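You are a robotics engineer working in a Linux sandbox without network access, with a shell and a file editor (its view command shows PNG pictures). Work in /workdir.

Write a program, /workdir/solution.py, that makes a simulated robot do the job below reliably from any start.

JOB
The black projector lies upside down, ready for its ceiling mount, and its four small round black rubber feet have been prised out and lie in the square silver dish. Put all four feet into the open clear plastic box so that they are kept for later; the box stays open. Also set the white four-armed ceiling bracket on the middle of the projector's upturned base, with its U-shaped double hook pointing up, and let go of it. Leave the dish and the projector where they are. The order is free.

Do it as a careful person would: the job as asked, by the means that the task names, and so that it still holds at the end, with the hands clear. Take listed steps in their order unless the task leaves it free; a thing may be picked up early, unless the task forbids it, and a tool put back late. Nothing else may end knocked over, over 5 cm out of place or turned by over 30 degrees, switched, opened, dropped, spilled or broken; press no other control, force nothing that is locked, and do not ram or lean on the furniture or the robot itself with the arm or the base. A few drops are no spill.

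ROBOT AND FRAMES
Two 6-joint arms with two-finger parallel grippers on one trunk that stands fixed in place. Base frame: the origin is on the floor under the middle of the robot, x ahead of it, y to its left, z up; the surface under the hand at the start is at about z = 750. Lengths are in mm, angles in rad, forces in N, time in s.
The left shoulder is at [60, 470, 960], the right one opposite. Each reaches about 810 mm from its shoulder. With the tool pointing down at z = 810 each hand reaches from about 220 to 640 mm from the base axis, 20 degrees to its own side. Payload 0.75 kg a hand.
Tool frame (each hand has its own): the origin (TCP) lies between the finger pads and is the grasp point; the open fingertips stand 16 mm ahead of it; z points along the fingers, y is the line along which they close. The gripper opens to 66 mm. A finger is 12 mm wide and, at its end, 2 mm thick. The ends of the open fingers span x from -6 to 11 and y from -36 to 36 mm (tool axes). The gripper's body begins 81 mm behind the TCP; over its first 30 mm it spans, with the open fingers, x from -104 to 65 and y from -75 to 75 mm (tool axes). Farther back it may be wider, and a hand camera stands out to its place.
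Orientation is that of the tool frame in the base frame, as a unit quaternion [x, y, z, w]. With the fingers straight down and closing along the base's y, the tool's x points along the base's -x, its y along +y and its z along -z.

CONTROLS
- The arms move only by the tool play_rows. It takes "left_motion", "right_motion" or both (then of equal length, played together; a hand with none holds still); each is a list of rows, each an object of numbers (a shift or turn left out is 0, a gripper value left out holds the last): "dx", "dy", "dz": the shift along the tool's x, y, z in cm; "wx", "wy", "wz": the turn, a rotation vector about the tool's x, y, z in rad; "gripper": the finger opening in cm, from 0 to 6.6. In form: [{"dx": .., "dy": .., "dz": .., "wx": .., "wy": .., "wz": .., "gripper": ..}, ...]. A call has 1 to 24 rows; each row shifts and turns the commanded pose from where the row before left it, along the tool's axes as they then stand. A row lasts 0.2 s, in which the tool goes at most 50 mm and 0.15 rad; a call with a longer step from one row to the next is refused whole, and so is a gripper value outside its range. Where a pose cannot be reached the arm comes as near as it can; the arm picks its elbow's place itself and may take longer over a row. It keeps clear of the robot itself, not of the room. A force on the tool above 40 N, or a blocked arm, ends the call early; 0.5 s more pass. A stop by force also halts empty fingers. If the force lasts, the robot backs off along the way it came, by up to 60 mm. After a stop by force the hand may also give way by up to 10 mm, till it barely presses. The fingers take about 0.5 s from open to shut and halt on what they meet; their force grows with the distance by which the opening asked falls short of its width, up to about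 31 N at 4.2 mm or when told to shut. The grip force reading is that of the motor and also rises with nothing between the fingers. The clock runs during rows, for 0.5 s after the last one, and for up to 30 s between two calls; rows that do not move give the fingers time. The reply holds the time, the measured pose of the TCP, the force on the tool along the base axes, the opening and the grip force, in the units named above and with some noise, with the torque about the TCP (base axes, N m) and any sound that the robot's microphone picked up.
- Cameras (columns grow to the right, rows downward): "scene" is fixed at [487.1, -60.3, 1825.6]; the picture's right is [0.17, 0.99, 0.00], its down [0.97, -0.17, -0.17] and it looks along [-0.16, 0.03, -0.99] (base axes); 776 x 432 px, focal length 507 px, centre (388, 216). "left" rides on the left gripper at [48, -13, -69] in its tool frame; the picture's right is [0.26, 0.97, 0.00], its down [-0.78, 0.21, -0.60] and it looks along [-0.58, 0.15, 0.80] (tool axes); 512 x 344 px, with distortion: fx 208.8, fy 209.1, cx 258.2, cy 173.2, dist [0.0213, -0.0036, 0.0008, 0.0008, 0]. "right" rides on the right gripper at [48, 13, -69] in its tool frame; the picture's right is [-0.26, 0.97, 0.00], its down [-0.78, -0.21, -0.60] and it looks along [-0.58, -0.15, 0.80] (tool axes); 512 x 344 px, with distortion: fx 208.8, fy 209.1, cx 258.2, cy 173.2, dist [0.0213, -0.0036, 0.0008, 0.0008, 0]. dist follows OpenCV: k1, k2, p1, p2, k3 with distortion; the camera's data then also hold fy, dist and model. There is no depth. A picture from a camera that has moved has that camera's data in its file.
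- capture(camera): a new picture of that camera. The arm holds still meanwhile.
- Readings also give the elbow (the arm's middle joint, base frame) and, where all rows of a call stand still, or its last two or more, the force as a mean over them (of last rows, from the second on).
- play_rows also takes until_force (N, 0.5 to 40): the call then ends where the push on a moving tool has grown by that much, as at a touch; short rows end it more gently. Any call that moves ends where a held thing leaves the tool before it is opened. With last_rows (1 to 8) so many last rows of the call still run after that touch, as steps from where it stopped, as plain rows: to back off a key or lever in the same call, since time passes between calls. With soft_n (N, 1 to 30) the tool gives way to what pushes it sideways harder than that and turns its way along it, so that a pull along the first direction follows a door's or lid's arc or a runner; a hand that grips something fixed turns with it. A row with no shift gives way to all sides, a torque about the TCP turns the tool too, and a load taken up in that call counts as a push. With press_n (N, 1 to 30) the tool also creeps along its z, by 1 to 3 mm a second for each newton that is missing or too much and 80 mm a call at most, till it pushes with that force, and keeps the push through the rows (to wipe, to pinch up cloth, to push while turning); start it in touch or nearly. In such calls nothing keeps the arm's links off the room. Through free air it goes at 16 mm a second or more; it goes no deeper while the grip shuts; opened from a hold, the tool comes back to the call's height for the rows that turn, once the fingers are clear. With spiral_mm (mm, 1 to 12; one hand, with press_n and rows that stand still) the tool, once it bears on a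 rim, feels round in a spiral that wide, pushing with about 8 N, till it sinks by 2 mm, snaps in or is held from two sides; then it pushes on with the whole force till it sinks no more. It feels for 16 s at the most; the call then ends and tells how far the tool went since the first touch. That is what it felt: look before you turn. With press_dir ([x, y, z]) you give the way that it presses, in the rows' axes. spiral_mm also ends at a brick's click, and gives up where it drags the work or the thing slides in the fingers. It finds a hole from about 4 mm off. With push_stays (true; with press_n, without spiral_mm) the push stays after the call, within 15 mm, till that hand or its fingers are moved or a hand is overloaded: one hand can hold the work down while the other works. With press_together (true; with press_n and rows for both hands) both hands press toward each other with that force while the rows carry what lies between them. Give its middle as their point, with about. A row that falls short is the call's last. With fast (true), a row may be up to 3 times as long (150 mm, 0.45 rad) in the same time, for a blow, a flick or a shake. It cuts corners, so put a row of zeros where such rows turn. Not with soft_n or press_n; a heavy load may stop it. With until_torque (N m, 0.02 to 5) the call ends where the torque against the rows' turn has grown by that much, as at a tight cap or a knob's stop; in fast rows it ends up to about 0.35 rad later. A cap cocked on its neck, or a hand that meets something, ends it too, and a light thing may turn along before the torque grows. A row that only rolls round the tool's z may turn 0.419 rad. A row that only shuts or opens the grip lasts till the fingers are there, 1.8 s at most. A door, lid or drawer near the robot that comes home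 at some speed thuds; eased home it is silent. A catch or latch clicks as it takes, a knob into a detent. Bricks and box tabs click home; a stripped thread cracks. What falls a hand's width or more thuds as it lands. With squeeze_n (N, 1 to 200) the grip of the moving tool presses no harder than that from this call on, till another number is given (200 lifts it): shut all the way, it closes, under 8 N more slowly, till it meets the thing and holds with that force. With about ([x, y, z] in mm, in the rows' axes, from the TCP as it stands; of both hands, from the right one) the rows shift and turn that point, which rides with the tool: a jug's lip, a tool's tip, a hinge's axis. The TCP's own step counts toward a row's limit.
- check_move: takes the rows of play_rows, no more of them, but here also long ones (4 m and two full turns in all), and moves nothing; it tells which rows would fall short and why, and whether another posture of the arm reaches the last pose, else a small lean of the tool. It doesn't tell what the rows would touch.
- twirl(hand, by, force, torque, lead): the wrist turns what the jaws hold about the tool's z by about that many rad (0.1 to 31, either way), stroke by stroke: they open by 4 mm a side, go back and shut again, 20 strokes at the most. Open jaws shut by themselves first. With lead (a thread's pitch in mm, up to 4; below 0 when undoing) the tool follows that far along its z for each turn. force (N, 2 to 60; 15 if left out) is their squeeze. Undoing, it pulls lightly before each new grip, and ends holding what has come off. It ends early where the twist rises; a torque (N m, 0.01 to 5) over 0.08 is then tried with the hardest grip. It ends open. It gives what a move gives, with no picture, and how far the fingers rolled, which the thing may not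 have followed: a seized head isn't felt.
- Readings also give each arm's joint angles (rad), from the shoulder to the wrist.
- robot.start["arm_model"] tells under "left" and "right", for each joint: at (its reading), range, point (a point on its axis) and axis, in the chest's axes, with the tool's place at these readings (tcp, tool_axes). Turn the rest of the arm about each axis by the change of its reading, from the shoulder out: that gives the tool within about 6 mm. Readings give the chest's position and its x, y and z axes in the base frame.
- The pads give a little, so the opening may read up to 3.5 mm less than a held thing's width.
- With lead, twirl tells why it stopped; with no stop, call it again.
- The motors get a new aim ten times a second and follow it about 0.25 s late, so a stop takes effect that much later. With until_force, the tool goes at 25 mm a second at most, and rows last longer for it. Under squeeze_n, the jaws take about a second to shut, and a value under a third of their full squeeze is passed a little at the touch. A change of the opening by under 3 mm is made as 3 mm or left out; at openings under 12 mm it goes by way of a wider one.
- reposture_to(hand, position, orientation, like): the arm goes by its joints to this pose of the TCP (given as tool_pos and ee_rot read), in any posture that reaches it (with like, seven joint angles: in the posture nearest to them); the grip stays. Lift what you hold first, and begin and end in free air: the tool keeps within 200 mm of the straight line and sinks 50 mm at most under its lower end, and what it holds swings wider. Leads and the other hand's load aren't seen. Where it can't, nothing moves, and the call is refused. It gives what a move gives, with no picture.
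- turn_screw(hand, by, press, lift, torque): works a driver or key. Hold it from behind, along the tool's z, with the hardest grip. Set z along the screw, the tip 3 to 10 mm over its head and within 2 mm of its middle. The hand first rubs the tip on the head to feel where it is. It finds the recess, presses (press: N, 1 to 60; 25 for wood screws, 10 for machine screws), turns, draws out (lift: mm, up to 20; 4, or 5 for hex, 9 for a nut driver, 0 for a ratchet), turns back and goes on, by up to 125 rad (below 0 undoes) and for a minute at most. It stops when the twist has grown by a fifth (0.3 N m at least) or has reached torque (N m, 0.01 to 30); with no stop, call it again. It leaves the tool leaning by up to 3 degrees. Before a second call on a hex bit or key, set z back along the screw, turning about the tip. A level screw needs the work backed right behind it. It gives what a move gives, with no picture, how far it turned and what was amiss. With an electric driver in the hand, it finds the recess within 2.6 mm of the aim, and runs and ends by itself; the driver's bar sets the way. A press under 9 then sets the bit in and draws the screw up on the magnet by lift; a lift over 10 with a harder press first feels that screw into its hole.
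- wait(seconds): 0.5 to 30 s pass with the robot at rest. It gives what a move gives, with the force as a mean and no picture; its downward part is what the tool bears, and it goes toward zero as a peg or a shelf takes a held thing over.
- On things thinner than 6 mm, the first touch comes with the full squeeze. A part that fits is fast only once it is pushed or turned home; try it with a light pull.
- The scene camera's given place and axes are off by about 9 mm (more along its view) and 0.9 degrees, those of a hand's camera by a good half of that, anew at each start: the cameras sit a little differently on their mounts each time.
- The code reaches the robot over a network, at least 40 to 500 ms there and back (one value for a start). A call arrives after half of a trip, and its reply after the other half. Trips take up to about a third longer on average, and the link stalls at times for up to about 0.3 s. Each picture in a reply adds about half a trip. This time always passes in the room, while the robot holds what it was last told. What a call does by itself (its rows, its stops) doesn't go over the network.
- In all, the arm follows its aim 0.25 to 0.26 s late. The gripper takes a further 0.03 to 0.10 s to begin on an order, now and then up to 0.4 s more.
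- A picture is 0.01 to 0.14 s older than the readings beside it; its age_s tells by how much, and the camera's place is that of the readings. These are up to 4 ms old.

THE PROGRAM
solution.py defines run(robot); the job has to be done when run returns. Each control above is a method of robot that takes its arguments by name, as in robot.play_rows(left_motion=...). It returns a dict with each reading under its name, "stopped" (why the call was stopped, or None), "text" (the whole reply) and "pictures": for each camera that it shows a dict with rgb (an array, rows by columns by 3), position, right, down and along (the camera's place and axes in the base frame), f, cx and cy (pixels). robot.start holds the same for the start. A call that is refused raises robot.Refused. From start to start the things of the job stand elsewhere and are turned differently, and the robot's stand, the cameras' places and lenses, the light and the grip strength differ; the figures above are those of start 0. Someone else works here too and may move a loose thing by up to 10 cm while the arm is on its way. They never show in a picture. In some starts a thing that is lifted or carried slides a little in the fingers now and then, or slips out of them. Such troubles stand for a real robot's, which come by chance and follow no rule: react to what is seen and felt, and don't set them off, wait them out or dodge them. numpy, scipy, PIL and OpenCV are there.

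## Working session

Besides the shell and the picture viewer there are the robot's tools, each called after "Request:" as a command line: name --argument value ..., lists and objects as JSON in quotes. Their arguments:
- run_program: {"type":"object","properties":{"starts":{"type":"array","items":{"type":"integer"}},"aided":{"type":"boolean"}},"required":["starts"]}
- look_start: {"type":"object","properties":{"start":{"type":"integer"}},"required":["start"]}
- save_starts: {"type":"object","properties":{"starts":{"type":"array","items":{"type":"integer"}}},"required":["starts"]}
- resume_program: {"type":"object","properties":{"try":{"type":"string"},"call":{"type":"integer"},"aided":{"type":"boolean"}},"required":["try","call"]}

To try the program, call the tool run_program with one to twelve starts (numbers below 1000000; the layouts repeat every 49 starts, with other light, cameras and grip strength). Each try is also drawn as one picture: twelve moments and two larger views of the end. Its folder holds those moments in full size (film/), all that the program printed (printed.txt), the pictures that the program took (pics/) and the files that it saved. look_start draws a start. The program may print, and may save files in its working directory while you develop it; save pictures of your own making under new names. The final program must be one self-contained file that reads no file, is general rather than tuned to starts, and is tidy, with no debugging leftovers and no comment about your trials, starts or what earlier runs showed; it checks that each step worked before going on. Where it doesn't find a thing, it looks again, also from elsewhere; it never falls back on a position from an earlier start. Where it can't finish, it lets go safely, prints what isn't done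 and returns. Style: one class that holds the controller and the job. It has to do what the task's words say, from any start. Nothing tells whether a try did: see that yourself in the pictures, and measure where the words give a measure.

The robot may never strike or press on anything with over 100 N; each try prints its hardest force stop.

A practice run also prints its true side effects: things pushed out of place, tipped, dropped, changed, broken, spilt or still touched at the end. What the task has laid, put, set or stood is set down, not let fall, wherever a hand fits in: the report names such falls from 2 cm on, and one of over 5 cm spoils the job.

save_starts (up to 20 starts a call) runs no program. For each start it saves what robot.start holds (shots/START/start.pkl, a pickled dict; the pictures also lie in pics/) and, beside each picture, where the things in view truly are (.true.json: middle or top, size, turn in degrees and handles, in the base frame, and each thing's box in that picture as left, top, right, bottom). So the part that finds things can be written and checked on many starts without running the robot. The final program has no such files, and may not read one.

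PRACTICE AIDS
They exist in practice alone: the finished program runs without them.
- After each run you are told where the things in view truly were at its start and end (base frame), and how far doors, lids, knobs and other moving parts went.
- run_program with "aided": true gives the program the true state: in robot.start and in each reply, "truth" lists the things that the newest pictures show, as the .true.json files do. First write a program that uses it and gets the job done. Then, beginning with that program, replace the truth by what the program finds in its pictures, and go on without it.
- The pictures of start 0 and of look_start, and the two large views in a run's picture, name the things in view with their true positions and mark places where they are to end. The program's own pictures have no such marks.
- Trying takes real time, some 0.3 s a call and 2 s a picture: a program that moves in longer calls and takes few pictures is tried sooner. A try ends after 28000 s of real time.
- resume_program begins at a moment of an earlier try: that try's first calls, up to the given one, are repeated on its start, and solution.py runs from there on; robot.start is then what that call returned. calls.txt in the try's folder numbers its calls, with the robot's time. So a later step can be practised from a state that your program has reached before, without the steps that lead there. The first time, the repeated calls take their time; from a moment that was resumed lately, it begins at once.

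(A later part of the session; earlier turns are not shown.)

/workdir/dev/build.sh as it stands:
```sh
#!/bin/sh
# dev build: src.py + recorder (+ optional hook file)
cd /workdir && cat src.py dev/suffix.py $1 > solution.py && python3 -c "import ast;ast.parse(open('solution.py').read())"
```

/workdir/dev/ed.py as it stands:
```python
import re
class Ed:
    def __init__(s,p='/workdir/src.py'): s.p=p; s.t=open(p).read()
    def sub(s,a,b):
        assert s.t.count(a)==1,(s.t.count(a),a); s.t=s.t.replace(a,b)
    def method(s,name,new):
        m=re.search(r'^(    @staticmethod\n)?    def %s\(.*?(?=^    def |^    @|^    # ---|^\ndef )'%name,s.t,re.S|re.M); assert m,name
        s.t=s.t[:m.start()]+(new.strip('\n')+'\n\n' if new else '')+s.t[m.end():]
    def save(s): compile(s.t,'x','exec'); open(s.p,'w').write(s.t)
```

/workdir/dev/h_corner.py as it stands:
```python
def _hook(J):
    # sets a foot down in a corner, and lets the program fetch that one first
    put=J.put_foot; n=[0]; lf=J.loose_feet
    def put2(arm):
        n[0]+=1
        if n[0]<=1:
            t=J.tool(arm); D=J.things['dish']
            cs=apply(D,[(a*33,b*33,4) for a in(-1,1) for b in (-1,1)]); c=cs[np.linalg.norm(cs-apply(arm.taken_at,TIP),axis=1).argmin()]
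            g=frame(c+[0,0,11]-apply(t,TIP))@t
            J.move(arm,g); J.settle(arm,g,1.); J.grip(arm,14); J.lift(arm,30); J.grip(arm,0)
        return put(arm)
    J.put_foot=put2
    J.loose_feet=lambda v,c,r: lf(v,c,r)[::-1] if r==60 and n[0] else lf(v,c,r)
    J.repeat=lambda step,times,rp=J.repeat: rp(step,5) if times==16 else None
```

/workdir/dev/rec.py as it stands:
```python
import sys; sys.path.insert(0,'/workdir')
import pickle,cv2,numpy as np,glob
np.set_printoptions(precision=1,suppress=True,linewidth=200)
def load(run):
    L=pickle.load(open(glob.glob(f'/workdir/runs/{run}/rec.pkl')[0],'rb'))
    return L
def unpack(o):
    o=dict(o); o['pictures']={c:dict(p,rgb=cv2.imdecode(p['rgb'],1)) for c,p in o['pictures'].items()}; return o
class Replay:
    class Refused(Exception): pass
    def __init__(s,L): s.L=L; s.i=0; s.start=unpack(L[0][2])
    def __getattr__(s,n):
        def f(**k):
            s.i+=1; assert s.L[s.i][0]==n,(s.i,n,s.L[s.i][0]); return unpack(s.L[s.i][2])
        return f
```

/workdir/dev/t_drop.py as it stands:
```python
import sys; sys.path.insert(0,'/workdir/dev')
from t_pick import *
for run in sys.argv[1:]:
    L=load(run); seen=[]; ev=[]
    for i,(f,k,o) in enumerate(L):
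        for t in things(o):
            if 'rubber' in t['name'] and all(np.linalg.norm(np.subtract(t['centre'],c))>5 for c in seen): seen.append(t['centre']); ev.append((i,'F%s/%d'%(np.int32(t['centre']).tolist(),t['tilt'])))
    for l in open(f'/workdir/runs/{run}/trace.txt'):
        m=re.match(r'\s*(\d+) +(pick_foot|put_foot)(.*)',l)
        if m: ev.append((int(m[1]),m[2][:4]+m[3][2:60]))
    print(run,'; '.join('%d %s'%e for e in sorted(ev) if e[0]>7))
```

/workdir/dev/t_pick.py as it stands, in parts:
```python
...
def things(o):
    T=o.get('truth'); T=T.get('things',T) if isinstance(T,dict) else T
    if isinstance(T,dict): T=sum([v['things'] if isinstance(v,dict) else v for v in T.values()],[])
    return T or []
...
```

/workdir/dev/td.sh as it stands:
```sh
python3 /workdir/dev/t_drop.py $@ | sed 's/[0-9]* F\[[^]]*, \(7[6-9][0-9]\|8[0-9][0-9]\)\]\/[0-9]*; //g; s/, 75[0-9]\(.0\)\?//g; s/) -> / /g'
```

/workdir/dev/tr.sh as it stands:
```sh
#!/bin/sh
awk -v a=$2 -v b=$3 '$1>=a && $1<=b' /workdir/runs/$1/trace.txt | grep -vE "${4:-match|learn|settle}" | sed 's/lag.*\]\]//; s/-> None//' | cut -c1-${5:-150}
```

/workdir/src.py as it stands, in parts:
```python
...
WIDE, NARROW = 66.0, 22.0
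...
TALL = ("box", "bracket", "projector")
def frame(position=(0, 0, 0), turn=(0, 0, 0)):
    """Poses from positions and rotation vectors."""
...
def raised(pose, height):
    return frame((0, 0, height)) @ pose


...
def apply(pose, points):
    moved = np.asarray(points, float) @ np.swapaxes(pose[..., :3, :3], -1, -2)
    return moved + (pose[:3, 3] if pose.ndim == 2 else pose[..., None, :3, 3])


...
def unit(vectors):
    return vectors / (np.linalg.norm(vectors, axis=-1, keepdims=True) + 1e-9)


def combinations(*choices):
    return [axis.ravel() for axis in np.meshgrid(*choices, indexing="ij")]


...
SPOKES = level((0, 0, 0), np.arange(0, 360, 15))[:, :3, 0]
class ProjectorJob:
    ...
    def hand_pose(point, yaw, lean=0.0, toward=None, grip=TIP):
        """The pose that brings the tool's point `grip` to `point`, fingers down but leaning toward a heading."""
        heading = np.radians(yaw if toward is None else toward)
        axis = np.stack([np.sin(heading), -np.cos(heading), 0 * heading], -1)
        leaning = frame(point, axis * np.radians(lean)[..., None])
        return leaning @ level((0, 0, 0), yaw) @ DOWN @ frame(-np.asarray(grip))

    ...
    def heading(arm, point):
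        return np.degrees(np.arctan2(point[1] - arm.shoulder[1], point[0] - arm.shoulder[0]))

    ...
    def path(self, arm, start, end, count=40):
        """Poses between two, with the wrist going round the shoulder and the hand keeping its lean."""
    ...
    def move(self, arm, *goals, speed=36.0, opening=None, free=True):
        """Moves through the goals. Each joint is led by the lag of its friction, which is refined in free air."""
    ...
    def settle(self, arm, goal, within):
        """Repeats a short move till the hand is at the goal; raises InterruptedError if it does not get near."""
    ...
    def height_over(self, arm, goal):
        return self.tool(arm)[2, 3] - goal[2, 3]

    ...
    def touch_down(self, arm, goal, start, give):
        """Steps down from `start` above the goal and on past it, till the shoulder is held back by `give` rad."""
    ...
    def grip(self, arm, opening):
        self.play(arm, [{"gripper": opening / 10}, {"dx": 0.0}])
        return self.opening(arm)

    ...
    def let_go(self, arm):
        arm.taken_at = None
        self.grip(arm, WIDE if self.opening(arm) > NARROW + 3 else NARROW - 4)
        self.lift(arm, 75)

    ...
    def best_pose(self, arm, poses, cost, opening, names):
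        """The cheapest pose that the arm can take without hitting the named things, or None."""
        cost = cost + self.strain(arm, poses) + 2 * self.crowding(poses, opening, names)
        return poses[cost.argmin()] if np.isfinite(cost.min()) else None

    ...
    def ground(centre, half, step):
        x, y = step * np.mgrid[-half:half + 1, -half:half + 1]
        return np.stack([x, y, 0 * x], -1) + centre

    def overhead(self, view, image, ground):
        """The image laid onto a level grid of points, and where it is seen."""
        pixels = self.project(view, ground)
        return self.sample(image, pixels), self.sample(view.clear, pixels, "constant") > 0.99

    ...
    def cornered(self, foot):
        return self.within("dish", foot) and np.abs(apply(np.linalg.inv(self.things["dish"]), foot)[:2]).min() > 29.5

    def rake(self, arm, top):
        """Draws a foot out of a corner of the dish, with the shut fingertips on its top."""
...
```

View /tmp/m.png

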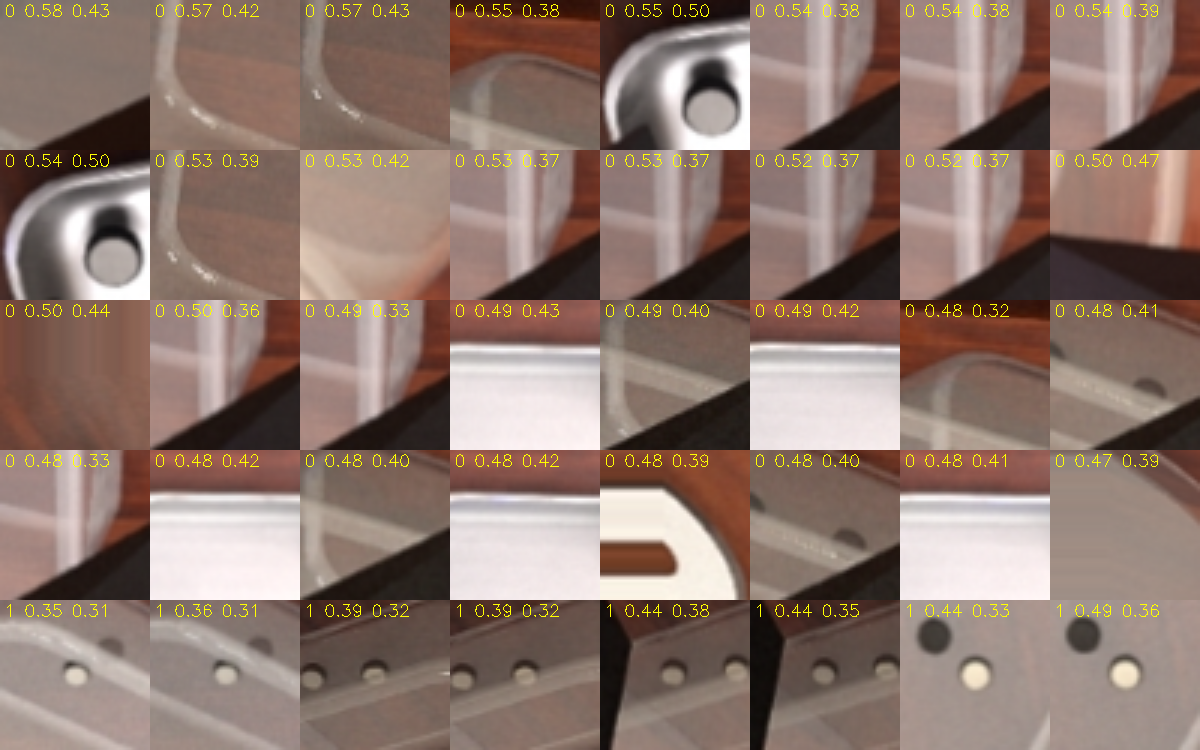

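```bash
cd /workdir && export OMP_NUM_THREADS=1; python3 - <<'E'
import sys; sys.path.insert(0,'dev')
from ed import Ed
e=Ed()
e.method('pale_spots','''
    def pale_spots(self, view, ground, step):
        """The middles of small pale discs in a dark ring: the glued faces of feet that lie upside down."""
        shade, seen = self.overhead(view, np.log(view.light + 5), ground)
        face = cv2.erode(shade, cv2.getStructuringElement(cv2.MORPH_ELLIPSE, (int(5 / step) + 1,) * 2))
        score, border = np.zeros_like(shade), int(9 / step)
        for spoke in SPOKES[:, :2] / step:
            line = [np.roll(shade, np.int32((radius * spoke).round()), (0, 1)) for radius in (4, 4.5, 5, 5.5, 7, 9)]
            ring, outside = np.min(line[:4], 0), np.max(line[4:], 0)
            score += (np.maximum(face - ring, 0) * np.maximum(outside - ring, 0)) ** 0.25 / len(SPOKES)
        pale = (face > np.log(110)) & (self.overhead(view, view.redness, ground)[0] < 0.2)
        pale &= np.pad(seen[border:-border, border:-border], border)
        return self.peaks(ground[pale], score[pale], 0.43)
''')
e.sub('''        score = np.sqrt(np.maximum(contrast, 0)).mean(1)
        while score.max(initial=0) > sharp:
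            spot = spots[score.argmax()]
            score[np.linalg.norm(spots - spot, axis=1) < 7.5] = 0
            yield spot
''','''        return self.peaks(spots, np.sqrt(np.maximum(contrast, 0)).mean(1), sharp)
''')
e.sub('''    def black_spots(self, view, ground, step):
        """Yields the middles''','''    @staticmethod
    def peaks(spots, score, least):
        while score.max(initial=0) > least:
            spot = spots[score.argmax()]
            score[np.linalg.norm(spots - spot, axis=1) < 7.5] = 0
            yield spot

    def black_spots(self, view, ground, step):
        """The middles''')
e.sub("light=np.maximum(red, blue), green=green,\n            pale=green - 0.45 * red, redness","light=np.maximum(red, blue), pale=green - 0.45 * red,\n            redness")
e.save()
E
(python3 dev/t_det.py '0[23][079]_*' | grep -E "hand|FALSE" | cut -c1-170 > /tmp/a.txt & python3 dev/t_det.py '0[12][2348]_*' | grep -E "hand|FALSE" | cut -c1-170; wait; cat /tmp/a.txt); sh dev/build.sh dev/h_corner.py
```

```text
('hand box', 'MISS') 20 024s55:113 024s55:127 024s55:149 024s55:163 024s55:163 024s55:179 024s55:217 024s55:241 024s55:277 024s55:311 024s55:325 024s55:349 024s55:351 024
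('hand box', 'ok') 394 
('hand dish', 'MISS') 28 028s61:156 028s61:235 028s72:32 028s72:54 028s72:76 028s72:98 028s72:110 028s72:114 028s72:126 028s72:130 028s72:142 028s72:146 028s72:158 028s72
('hand dish', 'ok') 569 
('hand table', 'FALSE') 1 028s55:59
('scene dish', 'FALSE') 3 028s55:140 028s55:154 028s55:174
('scene table', 'FALSE') 4 028s72:186 028s72:202 028s72:218 028s72:244
('hand box', 'MISS') 9 027s59:149 027s59:149 027s59:178 027s59:178 027s82:116 027s82:128 027s82:142 027s82:154 027s82:154
('hand box', 'ok') 68 
('hand dish', 'MISS') 42 029s61:92 029s72:30 029s72:82 029s72:82 029s72:84 029s72:86 029s72:88 029s72:88 029s72:92 029s72:92 029s72:96 029s72:98 029s72:100 029s72:114
('hand dish', 'ok') 287 
('hand table', 'MISS') 5 027s59:104 027s59:134 027s59:140 027s59:163 027s59:169
('hand table', 'ok') 14 
('scene dish', 'FALSE') 1 027s59:102
('scene table', 'FALSE') 3 027s59:132 029s72:108 029s72:221
```

Request:
run_program --starts '[61,72]' --aided true

```text
start 61: the program ran to its end; ended at 175 s after 95 calls; force stops 0; side effects: none; picture: runs/031_start61/film.png
truly, at the start (base frame, mm): rubber foot middle [312.0, -32.0, 756.0], turned -90.0 degrees; food box middle [389.0, -231.0, 780.0], turned 65.0 degrees; rubber foot middle [312.0, -68.0, 756.0], turned -90.0 degrees; rubber foot middle [348.0, -32.0, 756.0], turned -90.0 degrees; rubber foot middle [348.0, -68.0, 756.0], turned -90.0 degrees; ceiling bracket middle [560.0, -150.0, 775.0], turned -90.0 degrees; projector middle [480.0, 218.0, 810.0], turned -115.0 degrees; screw dish middle [330.0, -50.0, 756.0], turned -90.0 degrees; first bracket arm middle [481.0, -135.0, 767.0], slid to 0.0 (shut -46.0, open 24.0); first arm pivot middle [502.0, -147.0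, 774.0], turned to 0.0 degrees (shut -60.0, open 40.0); bracket yoke middle [560.0, -150.0, 792.0], turned to 0.0 degrees (shut 0.0, open 360.0); focus ring middle [314.0, 205.0, 822.0], turned to 20.0 degrees (shut 0.0, open 120.0); fourth arm pivot middle [563.0, -211.0, 774.0], turned to -0.0 degrees (shut -60.0, open 40.0); lens cap middle [305.0, 209.0, 822.0], turned -115.0 degrees; second arm pivot middle [557.0, -90.0, 774.0], turned to 0.0 degrees (shut -60.0, open 40.0); tilt foot middle [387.0, 244.0, 857.0], turned -115.0 degrees
truly, at the end (base frame, mm): rubber foot middle [312.0, -31.0, 756.0], turned -90.0 degrees; food box middle [389.0, -231.0, 780.0], turned 65.0 degrees; rubber foot middle [400.0, -209.0, 757.0], turned -173.0 degrees; rubber foot middle [363.0, -15.0, 757.0], turned -110.0 degrees; rubber foot middle [348.0, -67.0, 756.0], turned -90.0 degrees; ceiling bracket middle [560.0, -150.0, 775.0], turned -90.0 degrees; projector middle [480.0, 218.0, 810.0], turned -115.0 degrees; screw dish middle [330.0, -49.0, 756.0], turned -90.0 degrees; lid middle [380.0, -600.0, 763.0], turned -90.0 degrees; tilt foot middle [387.0, 244.0, 857.0], turned -115.0 degrees
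truly, parts that move: first bracket arm slides from -46 (shut) to 24 (open) mm: 0 at the start, 0 to 0 on the way, 0 at the end; first arm pivot turns from -60 (shut) to 40 (open) degrees: 0 at the start, 0 to 0 on the way, 0 at the end; bracket yoke turns from 0 (shut) to 360 (open) degrees: 0 at the start, 0 to 0 on the way, 0 at the end; focus ring turns from 0 (shut) to 120 (open) degrees: 20 at the start, 20 to 20 on the way, 20 at the end; fourth arm pivot turns from -60 (shut) to 40 (open) degrees: -0 at the start, -0 to -0 on the way, -0 at the end; second arm pivot turns from -60 (shut) to 40 (open) degrees: 0 at the start, 0 to 0 on the way, 0 at the end; second bracket arm slides from -48 (shut) to 22 (open) mm: -0 at the start, -0 to -0 on the way, -0 at the end; fourth bracket arm slides from -48 (shut) to 22 (open) mm: 0 at the start, 0 to 0 on the way, 0 at the end
Not done: only 1 of 4 rubber feet were seen in the box.
Not done: the bracket was not seen on the middle of the projector.
calls 96 seated False cpu 7 feet 1

start 72: the program ran to its end; ended at 173 s after 96 calls; force stops 0; side effects: none; picture: runs/031_start72/film.png
truly, at the start (base frame, mm): rubber foot middle [312.0, -32.0, 756.0], turned -90.0 degrees; food box middle [317.0, -318.0, 780.0], turned -16.0 degrees; rubber foot middle [312.0, -68.0, 756.0], turned -90.0 degrees; rubber foot middle [348.0, -32.0, 756.0], turned -90.0 degrees; rubber foot middle [348.0, -68.0, 756.0], turned -90.0 degrees; ceiling bracket middle [560.0, -150.0, 775.0], turned -90.0 degrees; projector middle [417.0, 328.0, 810.0], turned -61.0 degrees; screw dish middle [330.0, -50.0, 756.0], turned -90.0 degrees; lens cap middle [320.0, 182.0, 822.0], turned -61.0 degrees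; focus ring middle [329.0, 186.0, 822.0], turned to 20.0 degrees (shut 0.0, open 120.0); tilt foot middle [340.0, 268.0, 857.0], turned -61.0 degrees; first bracket arm middle [481.0, -135.0, 767.0], slid to 0.0 (shut -46.0, open 24.0); first arm pivot middle [502.0, -147.0, 774.0], turned to 0.0 degrees (shut -60.0, open 40.0); bracket yoke middle [560.0, -150.0, 792.0], turned to 0.0 degrees (shut 0.0, open 360.0); fourth arm pivot middle [563.0, -211.0, 774.0], turned to -0.0 degrees (shut -60.0, open 40.0); fourth bracket arm middle [576.0, -233.0, 767.0], slid to 0.0 (shut -48.0, open 22.0)
truly, at the end (base frame, mm): rubber foot middle [304.0, -40.0, 756.0], turned -90.0 degrees; food box middle [317.0, -318.0, 780.0], turned -16.0 degrees; rubber foot middle [338.0, -332.0, 757.0], turned -64.0 degrees; rubber foot middle [356.0, -25.0, 756.0], turned -110.0 degrees; rubber foot middle [340.0, -76.0, 756.0], turned -90.0 degrees; ceiling bracket middle [560.0, -150.0, 775.0], turned -90.0 degrees; projector middle [417.0, 328.0, 810.0], turned -61.0 degrees; screw dish middle [322.0, -58.0, 756.0], turned -90.0 degrees; dust filter middle [374.0, 467.0, 817.0], turned -61.0 degrees; lid middle [380.0, -600.0, 763.0], turned -90.0 degrees; tilt foot middle [340.0, 268.0, 857.0], turned -61.0 degrees
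truly, parts that move: focus ring turns from 0 (shut) to 120 (open) degrees: 20 at the start, 20 to 20 on the way, 20 at the end; first bracket arm slides from -46 (shut) to 24 (open) mm: 0 at the start, 0 to 0 on the way, 0 at the end; first arm pivot turns from -60 (shut) to 40 (open) degrees: 0 at the start, 0 to 0 on the way, 0 at the end; bracket yoke turns from 0 (shut) to 360 (open) degrees: 0 at the start, 0 to 0 on the way, 0 at the end; fourth arm pivot turns from -60 (shut) to 40 (open) degrees: -0 at the start, -0 to -0 on the way, -0 at the end; fourth bracket arm slides from -48 (shut) to 22 (open) mm: 0 at the start, 0 to 0 on the way, 0 at the end; second bracket arm slides from -48 (shut) to 22 (open) mm: -0 at the start, -0 to -0 on the way, -0 at the end; third arm pivot turns from -60 (shut) to 40 (open) degrees: -0 at the start, -0 to -0 on the way, -0 at the end
Not done: only 1 of 4 rubber feet were seen in the box.
Not done: the bracket was not seen on the middle of the projector.
calls 97 seated False cpu 7 feet 1
```

```bash
cd /workdir && export OMP_NUM_THREADS=1; sh dev/td.sh 031_start61 031_start72; for s in 61 72; do grep "feet_in.*, 60)" runs/031_start$s/trace.txt | sed 's/, 75[04].0//g' | cut -c1-150; done
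```

```text
031_start61 8 pick, [350.4, -39.8] True; 25 F[363, -18]/0; 28 put_ False; 34 pick, [366.9, -23.6] False; 48 pick, [367.4, -21.9] False; 61 pick, [367.8, -21.6] False; 75 pick, [316.8, -71.6] True; 87 put_ True; 93 F[400, -209]/0
031_start72 8 pick, [351.3, -40.2] True; 24 F[363, -18]/0; 27 put_ False; 33 pick, [316.4, -75.4] True; 45 put_ True; 55 pick, [369.2, -24.4] False; 64 F[344, -72]/0; 68 pick, [368.9, -25.8] False; 84 pick, [369.1, -25.4] False; 93 F[305, -40]/0; 93 F[356, -25]/1; 94 F[340, -76]/0
  8  feet_in(viewR, [332.5, -57.2], 60) -> ([350.4, -39.8], [350.4, -75.5], [314.3, -39.3], [314.3, -75.0])
 34  feet_in(viewR, [334.0, -55.5], 60) -> ([315.8, -37.5], [351.5, -74.1], [315.3, -73.7], [366.9, -23.6])
 48  feet_in(viewR, [334.6, -54.8], 60) -> ([352.1, -73.5], [316.4, -36.8], [315.9, -73.0], [367.4, -21.9])
 61  feet_in(viewR, [334.5, -54.5], 60) -> ([316.3, -36.5], [352.0, -73.2], [315.8, -72.7], [367.8, -21.6])
 75  feet_in(viewR, [335.1, -53.4], 60) -> ([316.8, -35.4], [352.5, -72.1], [316.8, -71.6], [368.4, -20.5])
  8  feet_in(viewR, [333.7, -56.7], 60) -> ([351.3, -40.2], [315.6, -39.7], [351.3, -75.9], [315.6, -75.9])
 33  feet_in(viewR, [335.1, -56.7], 60) -> ([352.6, -75.4], [316.4, -39.2], [316.4, -75.4])
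 55  feet_in(viewR, [335.3, -56.7], 60) -> ([317.1, -39.2], [352.8, -75.4], [369.2, -24.4])
 68  feet_in(viewR, [335.5, -57.6], 60) -> ([353.1, -76.3], [316.9, -40.2], [368.9, -25.8])
 84  feet_in(viewR, [335.3, -57.8], 60) -> ([352.8, -76.5], [317.1, -40.3], [369.1, -25.4])
```

```bash
cd /workdir && export OMP_NUM_THREADS=1; python3 - <<'E'
import sys; sys.path.insert(0,'dev')
from ed import Ed
e=Ed()
e.method('rake','''
    def draw_out(self, arm, foot):
        """Slides the fingertips into a corner of the dish, nips the foot that lies there and draws it inward."""
        dish = self.things["dish"]
        out = unit(dish[:3, :2] @ np.sign(apply(np.linalg.inv(dish), foot)[:2]))
        turns, leans = combinations((0, 180), np.arange(0, 21, 2.5))
        poses = self.hand_pose(foot, np.degrees(np.arctan2(out[1], out[0])) + turns, leans, self.heading(arm, foot))
        grasp = self.best_pose(arm, poses, leans / 5, NARROW, TALL)
        if grasp is not None:
            inside = frame(-14 * out) @ grasp
            self.move(arm, raised(inside, 22), opening=12.5)
            self.settle(arm, raised(inside, 10), 1.6)
            self.touch_down(arm, inside, 0.5, 0.006)
            inside = raised(inside, self.height_over(arm, inside) + 0.5)
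            self.move(arm, inside, speed=10.0, free=False)
            self.move(arm, frame(12 * out) @ inside, speed=3.0, free=False)
            self.grip(arm, 0)
            self.move(arm, inside, speed=3.0, free=False)
            self.let_go(arm)
''')
e.sub('''                if self.cornered(foot):
                    self.rake(arm, frame(foot - aimed) @ raised(above, -17))
''','''                if self.cornered(foot):
                    self.draw_out(arm, foot)
''')
e.save()
E
sh dev/build.sh dev/h_corner.py
```

```text
(no output)
```

Request:
run_program --starts '[61,72]' --aided true

```text
start 61: the program ran to its end; ended at 220 s after 116 calls; force stops 0; side effects: none; picture: runs/032_start61/film.png
truly, at the start (base frame, mm): rubber foot middle [312.0, -32.0, 756.0], turned -90.0 degrees; food box middle [389.0, -231.0, 780.0], turned 65.0 degrees; rubber foot middle [312.0, -68.0, 756.0], turned -90.0 degrees; rubber foot middle [348.0, -32.0, 756.0], turned -90.0 degrees; rubber foot middle [348.0, -68.0, 756.0], turned -90.0 degrees; ceiling bracket middle [560.0, -150.0, 775.0], turned -90.0 degrees; projector middle [480.0, 218.0, 810.0], turned -115.0 degrees; screw dish middle [330.0, -50.0, 756.0], turned -90.0 degrees; first bracket arm middle [481.0, -135.0, 767.0], slid to 0.0 (shut -46.0, open 24.0); first arm pivot middle [502.0, -147.0, 774.0], turned to 0.0 degrees (shut -60.0, open 40.0); bracket yoke middle [560.0, -150.0, 792.0], turned to 0.0 degrees (shut 0.0, open 360.0); focus ring middle [314.0, 205.0, 822.0], turned to 20.0 degrees (shut 0.0, open 120.0); fourth arm pivot middle [563.0, -211.0, 774.0], turned to -0.0 degrees (shut -60.0, open 40.0); lens cap middle [305.0, 209.0, 822.0], turned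 -115.0 degrees; second arm pivot middle [557.0, -90.0, 774.0], turned to 0.0 degrees (shut -60.0, open 40.0); tilt foot middle [387.0, 244.0, 857.0], turned -115.0 degrees
truly, at the end (base frame, mm): rubber foot middle [316.0, -25.0, 757.0], turned -113.0 degrees; food box middle [389.0, -231.0, 780.0], turned 65.0 degrees; rubber foot middle [373.0, -251.0, 757.0], turned -164.0 degrees; rubber foot middle [397.0, -211.0, 757.0], turned -131.0 degrees; rubber foot middle [386.0, -222.0, 757.0], turned -171.0 degrees; ceiling bracket middle [560.0, -150.0, 775.0], turned -90.0 degrees; projector middle [480.0, 218.0, 810.0], turned -115.0 degrees; screw dish middle [329.0, -44.0, 756.0], turned -91.0 degrees; lid middle [380.0, -600.0, 763.0], turned -90.0 degrees; tilt foot middle [387.0, 244.0, 857.0], turned -115.0 degrees
truly, parts that move: first bracket arm slides from -46 (shut) to 24 (open) mm: 0 at the start, 0 to 0 on the way, 0 at the end; first arm pivot turns from -60 (shut) to 40 (open) degrees: 0 at the start, 0 to 0 on the way, 0 at the end; bracket yoke turns from 0 (shut) to 360 (open) degrees: 0 at the start, 0 to 0 on the way, 0 at the end; focus ring turns from 0 (shut) to 120 (open) degrees: 20 at the start, 20 to 20 on the way, 20 at the end; fourth arm pivot turns from -60 (shut) to 40 (open) degrees: -0 at the start, -0 to -0 on the way, -0 at the end; second arm pivot turns from -60 (shut) to 40 (open) degrees: 0 at the start, 0 to 0 on the way, 0 at the end; second bracket arm slides from -48 (shut) to 22 (open) mm: -0 at the start, -0 to -0 on the way, -0 at the end; fourth bracket arm slides from -48 (shut) to 22 (open) mm: 0 at the start, 0 to 0 on the way, 0 at the end
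Not done: only 3 of 4 rubber feet were seen in the box.
Not done: the bracket was not seen on the middle of the projector.
calls 117 seated False cpu 7 feet 3

start 72: the program ran to its end; ended at 190 s after 104 calls; force stops 0; side effects: none; picture: runs/032_start72/film.png
truly, at the start (base frame, mm): rubber foot middle [312.0, -32.0, 756.0], turned -90.0 degrees; food box middle [317.0, -318.0, 780.0], turned -16.0 degrees; rubber foot middle [312.0, -68.0, 756.0], turned -90.0 degrees; rubber foot middle [348.0, -32.0, 756.0], turned -90.0 degrees; rubber foot middle [348.0, -68.0, 756.0], turned -90.0 degrees; ceiling bracket middle [560.0, -150.0, 775.0], turned -90.0 degrees; projector middle [417.0, 328.0, 810.0], turned -61.0 degrees; screw dish middle [330.0, -50.0, 756.0], turned -90.0 degrees; lens cap middle [320.0, 182.0, 822.0], turned -61.0 degrees; focus ring middle [329.0, 186.0, 822.0], turned to 20.0 degrees (shut 0.0, open 120.0); tilt foot middle [340.0, 268.0, 857.0], turned -61.0 degrees; first bracket arm middle [481.0, -135.0, 767.0], slid to 0.0 (shut -46.0, open 24.0); first arm pivot middle [502.0, -147.0, 774.0], turned to 0.0 degrees (shut -60.0, open 40.0); bracket yoke middle [560.0, -150.0, 792.0], turned to 0.0 degrees (shut 0.0, open 360.0); fourth arm pivot middle [563.0, -211.0, 774.0], turned to -0.0 degrees (shut -60.0, open 40.0); fourth bracket arm middle [576.0, -233.0, 767.0], slid to 0.0 (shut -48.0, open 22.0)
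truly, at the end (base frame, mm): rubber foot middle [319.0, -28.0, 756.0], turned -92.0 degrees; food box middle [317.0, -318.0, 780.0], turned -16.0 degrees; rubber foot middle [337.0, -333.0, 757.0], turned -62.0 degrees; rubber foot middle [292.0, -316.0, 757.0], turned -43.0 degrees; rubber foot middle [353.0, -65.0, 756.0], turned -90.0 degrees; ceiling bracket middle [560.0, -150.0, 775.0], turned -90.0 degrees; projector middle [417.0, 328.0, 810.0], turned -61.0 degrees; screw dish middle [336.0, -46.0, 756.0], turned -92.0 degrees; dust filter middle [374.0, 467.0, 817.0], turned -61.0 degrees; lid middle [380.0, -600.0, 763.0], turned -90.0 degrees; tilt foot middle [340.0, 268.0, 857.0], turned -61.0 degrees
truly, parts that move: focus ring turns from 0 (shut) to 120 (open) degrees: 20 at the start, 20 to 20 on the way, 20 at the end; first bracket arm slides from -46 (shut) to 24 (open) mm: 0 at the start, 0 to 0 on the way, 0 at the end; first arm pivot turns from -60 (shut) to 40 (open) degrees: 0 at the start, 0 to 0 on the way, 0 at the end; bracket yoke turns from 0 (shut) to 360 (open) degrees: 0 at the start, 0 to 0 on the way, 0 at the end; fourth arm pivot turns from -60 (shut) to 40 (open) degrees: -0 at the start, -0 to -0 on the way, -0 at the end; fourth bracket arm slides from -48 (shut) to 22 (open) mm: 0 at the start, 0 to 0 on the way, 0 at the end; second bracket arm slides from -48 (shut) to 22 (open) mm: -0 at the start, -0 to -0 on the way, -0 at the end; third arm pivot turns from -60 (shut) to 40 (open) degrees: -0 at the start, -0 to -0 on the way, -0 at the end
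Not done: only 2 of 4 rubber feet were seen in the box.
Not done: the bracket was not seen on the middle of the projector.
calls 105 seated False cpu 7 feet 2
```

```bash
cd /workdir && export OMP_NUM_THREADS=1; sh dev/td.sh 032_start61 032_start72; for s in 61 72; do grep -B4 -A2 -m2 "grip(R, 0)" <(sh dev/tr.sh 032_start$s 36 110 | grep -A3 "g 1[23]\.") | sed 's/  */ /g'; done
```

```text
032_start61 8 F[323, -49]/0; 8 pick, [350.4, -39.0] True; 24 F[298, -18]/0; 27 put_ False; 33 pick, [301.4, -23.9] False; 45 F[302, -23]/0; 50 pick, [306.6, -27.8] True; 62 put_ True; 72 pick, [312.9, -68.4] True; 78 F[310, -63]/0; 78 F[315, -27]/0; 85 put_ True; 95 pick, [348.6, -69.5] True; 105 F[348, -61]/9; 108 put_ True; 113 F[386, -222, 761]/1
032_start72 8 pick, [351.2, -40.2] True; 21 F[363, -17]/0; 24 put_ False; 30 pick, [317.2, -75.2] True; 42 put_ True; 52 pick, [369.5, -23.0] False; 61 F[317, -27]/0; 61 F[353, -63]/0; 61 F[369, -11]/0; 68 pick, [371.7, -20.6] False; 84 pick, [366.6, -28.2] True; 92 F[364, -22]/0; 96 put_ True; 101 F[292, -316, 761]/1
 40 move(R, <308.1 -28.2 767.8 y134.5 t0.0>) err [0.7, 0.6, 2.2] rot 0.3 g 12.2
 41 move(R, <308.1 -28.2 766.2 y134.5 t0.0>) err [0.8, 0.8, 3.8] rot 0.3 g 12.2
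 42 move(R, <308.1 -28.2 770.5 y134.5 t0.0>) err [-0.6, 0.3, 0.5] rot 0.2 g 11.9
 43 move(R, <299.7 -19.6 770.5 y134.5 t0.0>) err [2.1, 1.5, -0.0] rot 0.3 g 11.9
 44 grip(R, 0) -> 9.0
 58 move(R, <362.6 -30.5 767.6 y44.5 t0.0>) err [0.6, 1.2, 2.3] rot 0.2 g 12.2
 59 move(R, <362.6 -30.5 766.0 y44.5 t0.0>) err [0.9, 1.6, 3.9] rot 0.3 g 12.2
 60 move(R, <362.6 -30.5 770.4 y44.5 t0.0>) err [0.4, 0.8, -0.5] rot 0.2 g 12.2
 61 move(R, <371.2 -22.1 770.4 y44.5 t0.0>) err [-0.1, 0.5, 0.3] rot 0.1 g 12.2
 62 grip(R, 0) -> 0.0
 63 move(R, <362.6 -30.5 770.4 y44.5 t0.0>) err [0.7, 0.6, 0.0] rot 0.1 g 0.0
 64 let_go(R) 
--
 74 move(R, <366.2 -26.6 767.6 y44.5 t0.0>) err [1.5, 0.8, 2.2] rot 0.3 g 12.2
 75 move(R, <366.2 -26.6 766.0 y44.5 t0.0>) err [1.7, 1.1, 3.8] rot 0.4 g 12.2
 76 move(R, <366.2 -26.6 770.3 y44.5 t0.0>) err [0.5, 0.5, 0.6] rot 0.2 g 12.2
 77 move(R, <374.8 -18.2 770.3 y44.5 t0.0>) err [-1.1, 0.3, 1.6] rot 0.1 g 12.2
 78 grip(R, 0) -> 8.8
 79 move(R, <366.2 -26.6 770.3 y44.5 t0.0>) err [0.9, -0.1, 1.4] rot 0.3 g 8.8
 80 let_go(R) 
```

```bash
cd /workdir && cp src.py dev/src_v5.py && sh dev/build.sh
```

```text
(no output)
```

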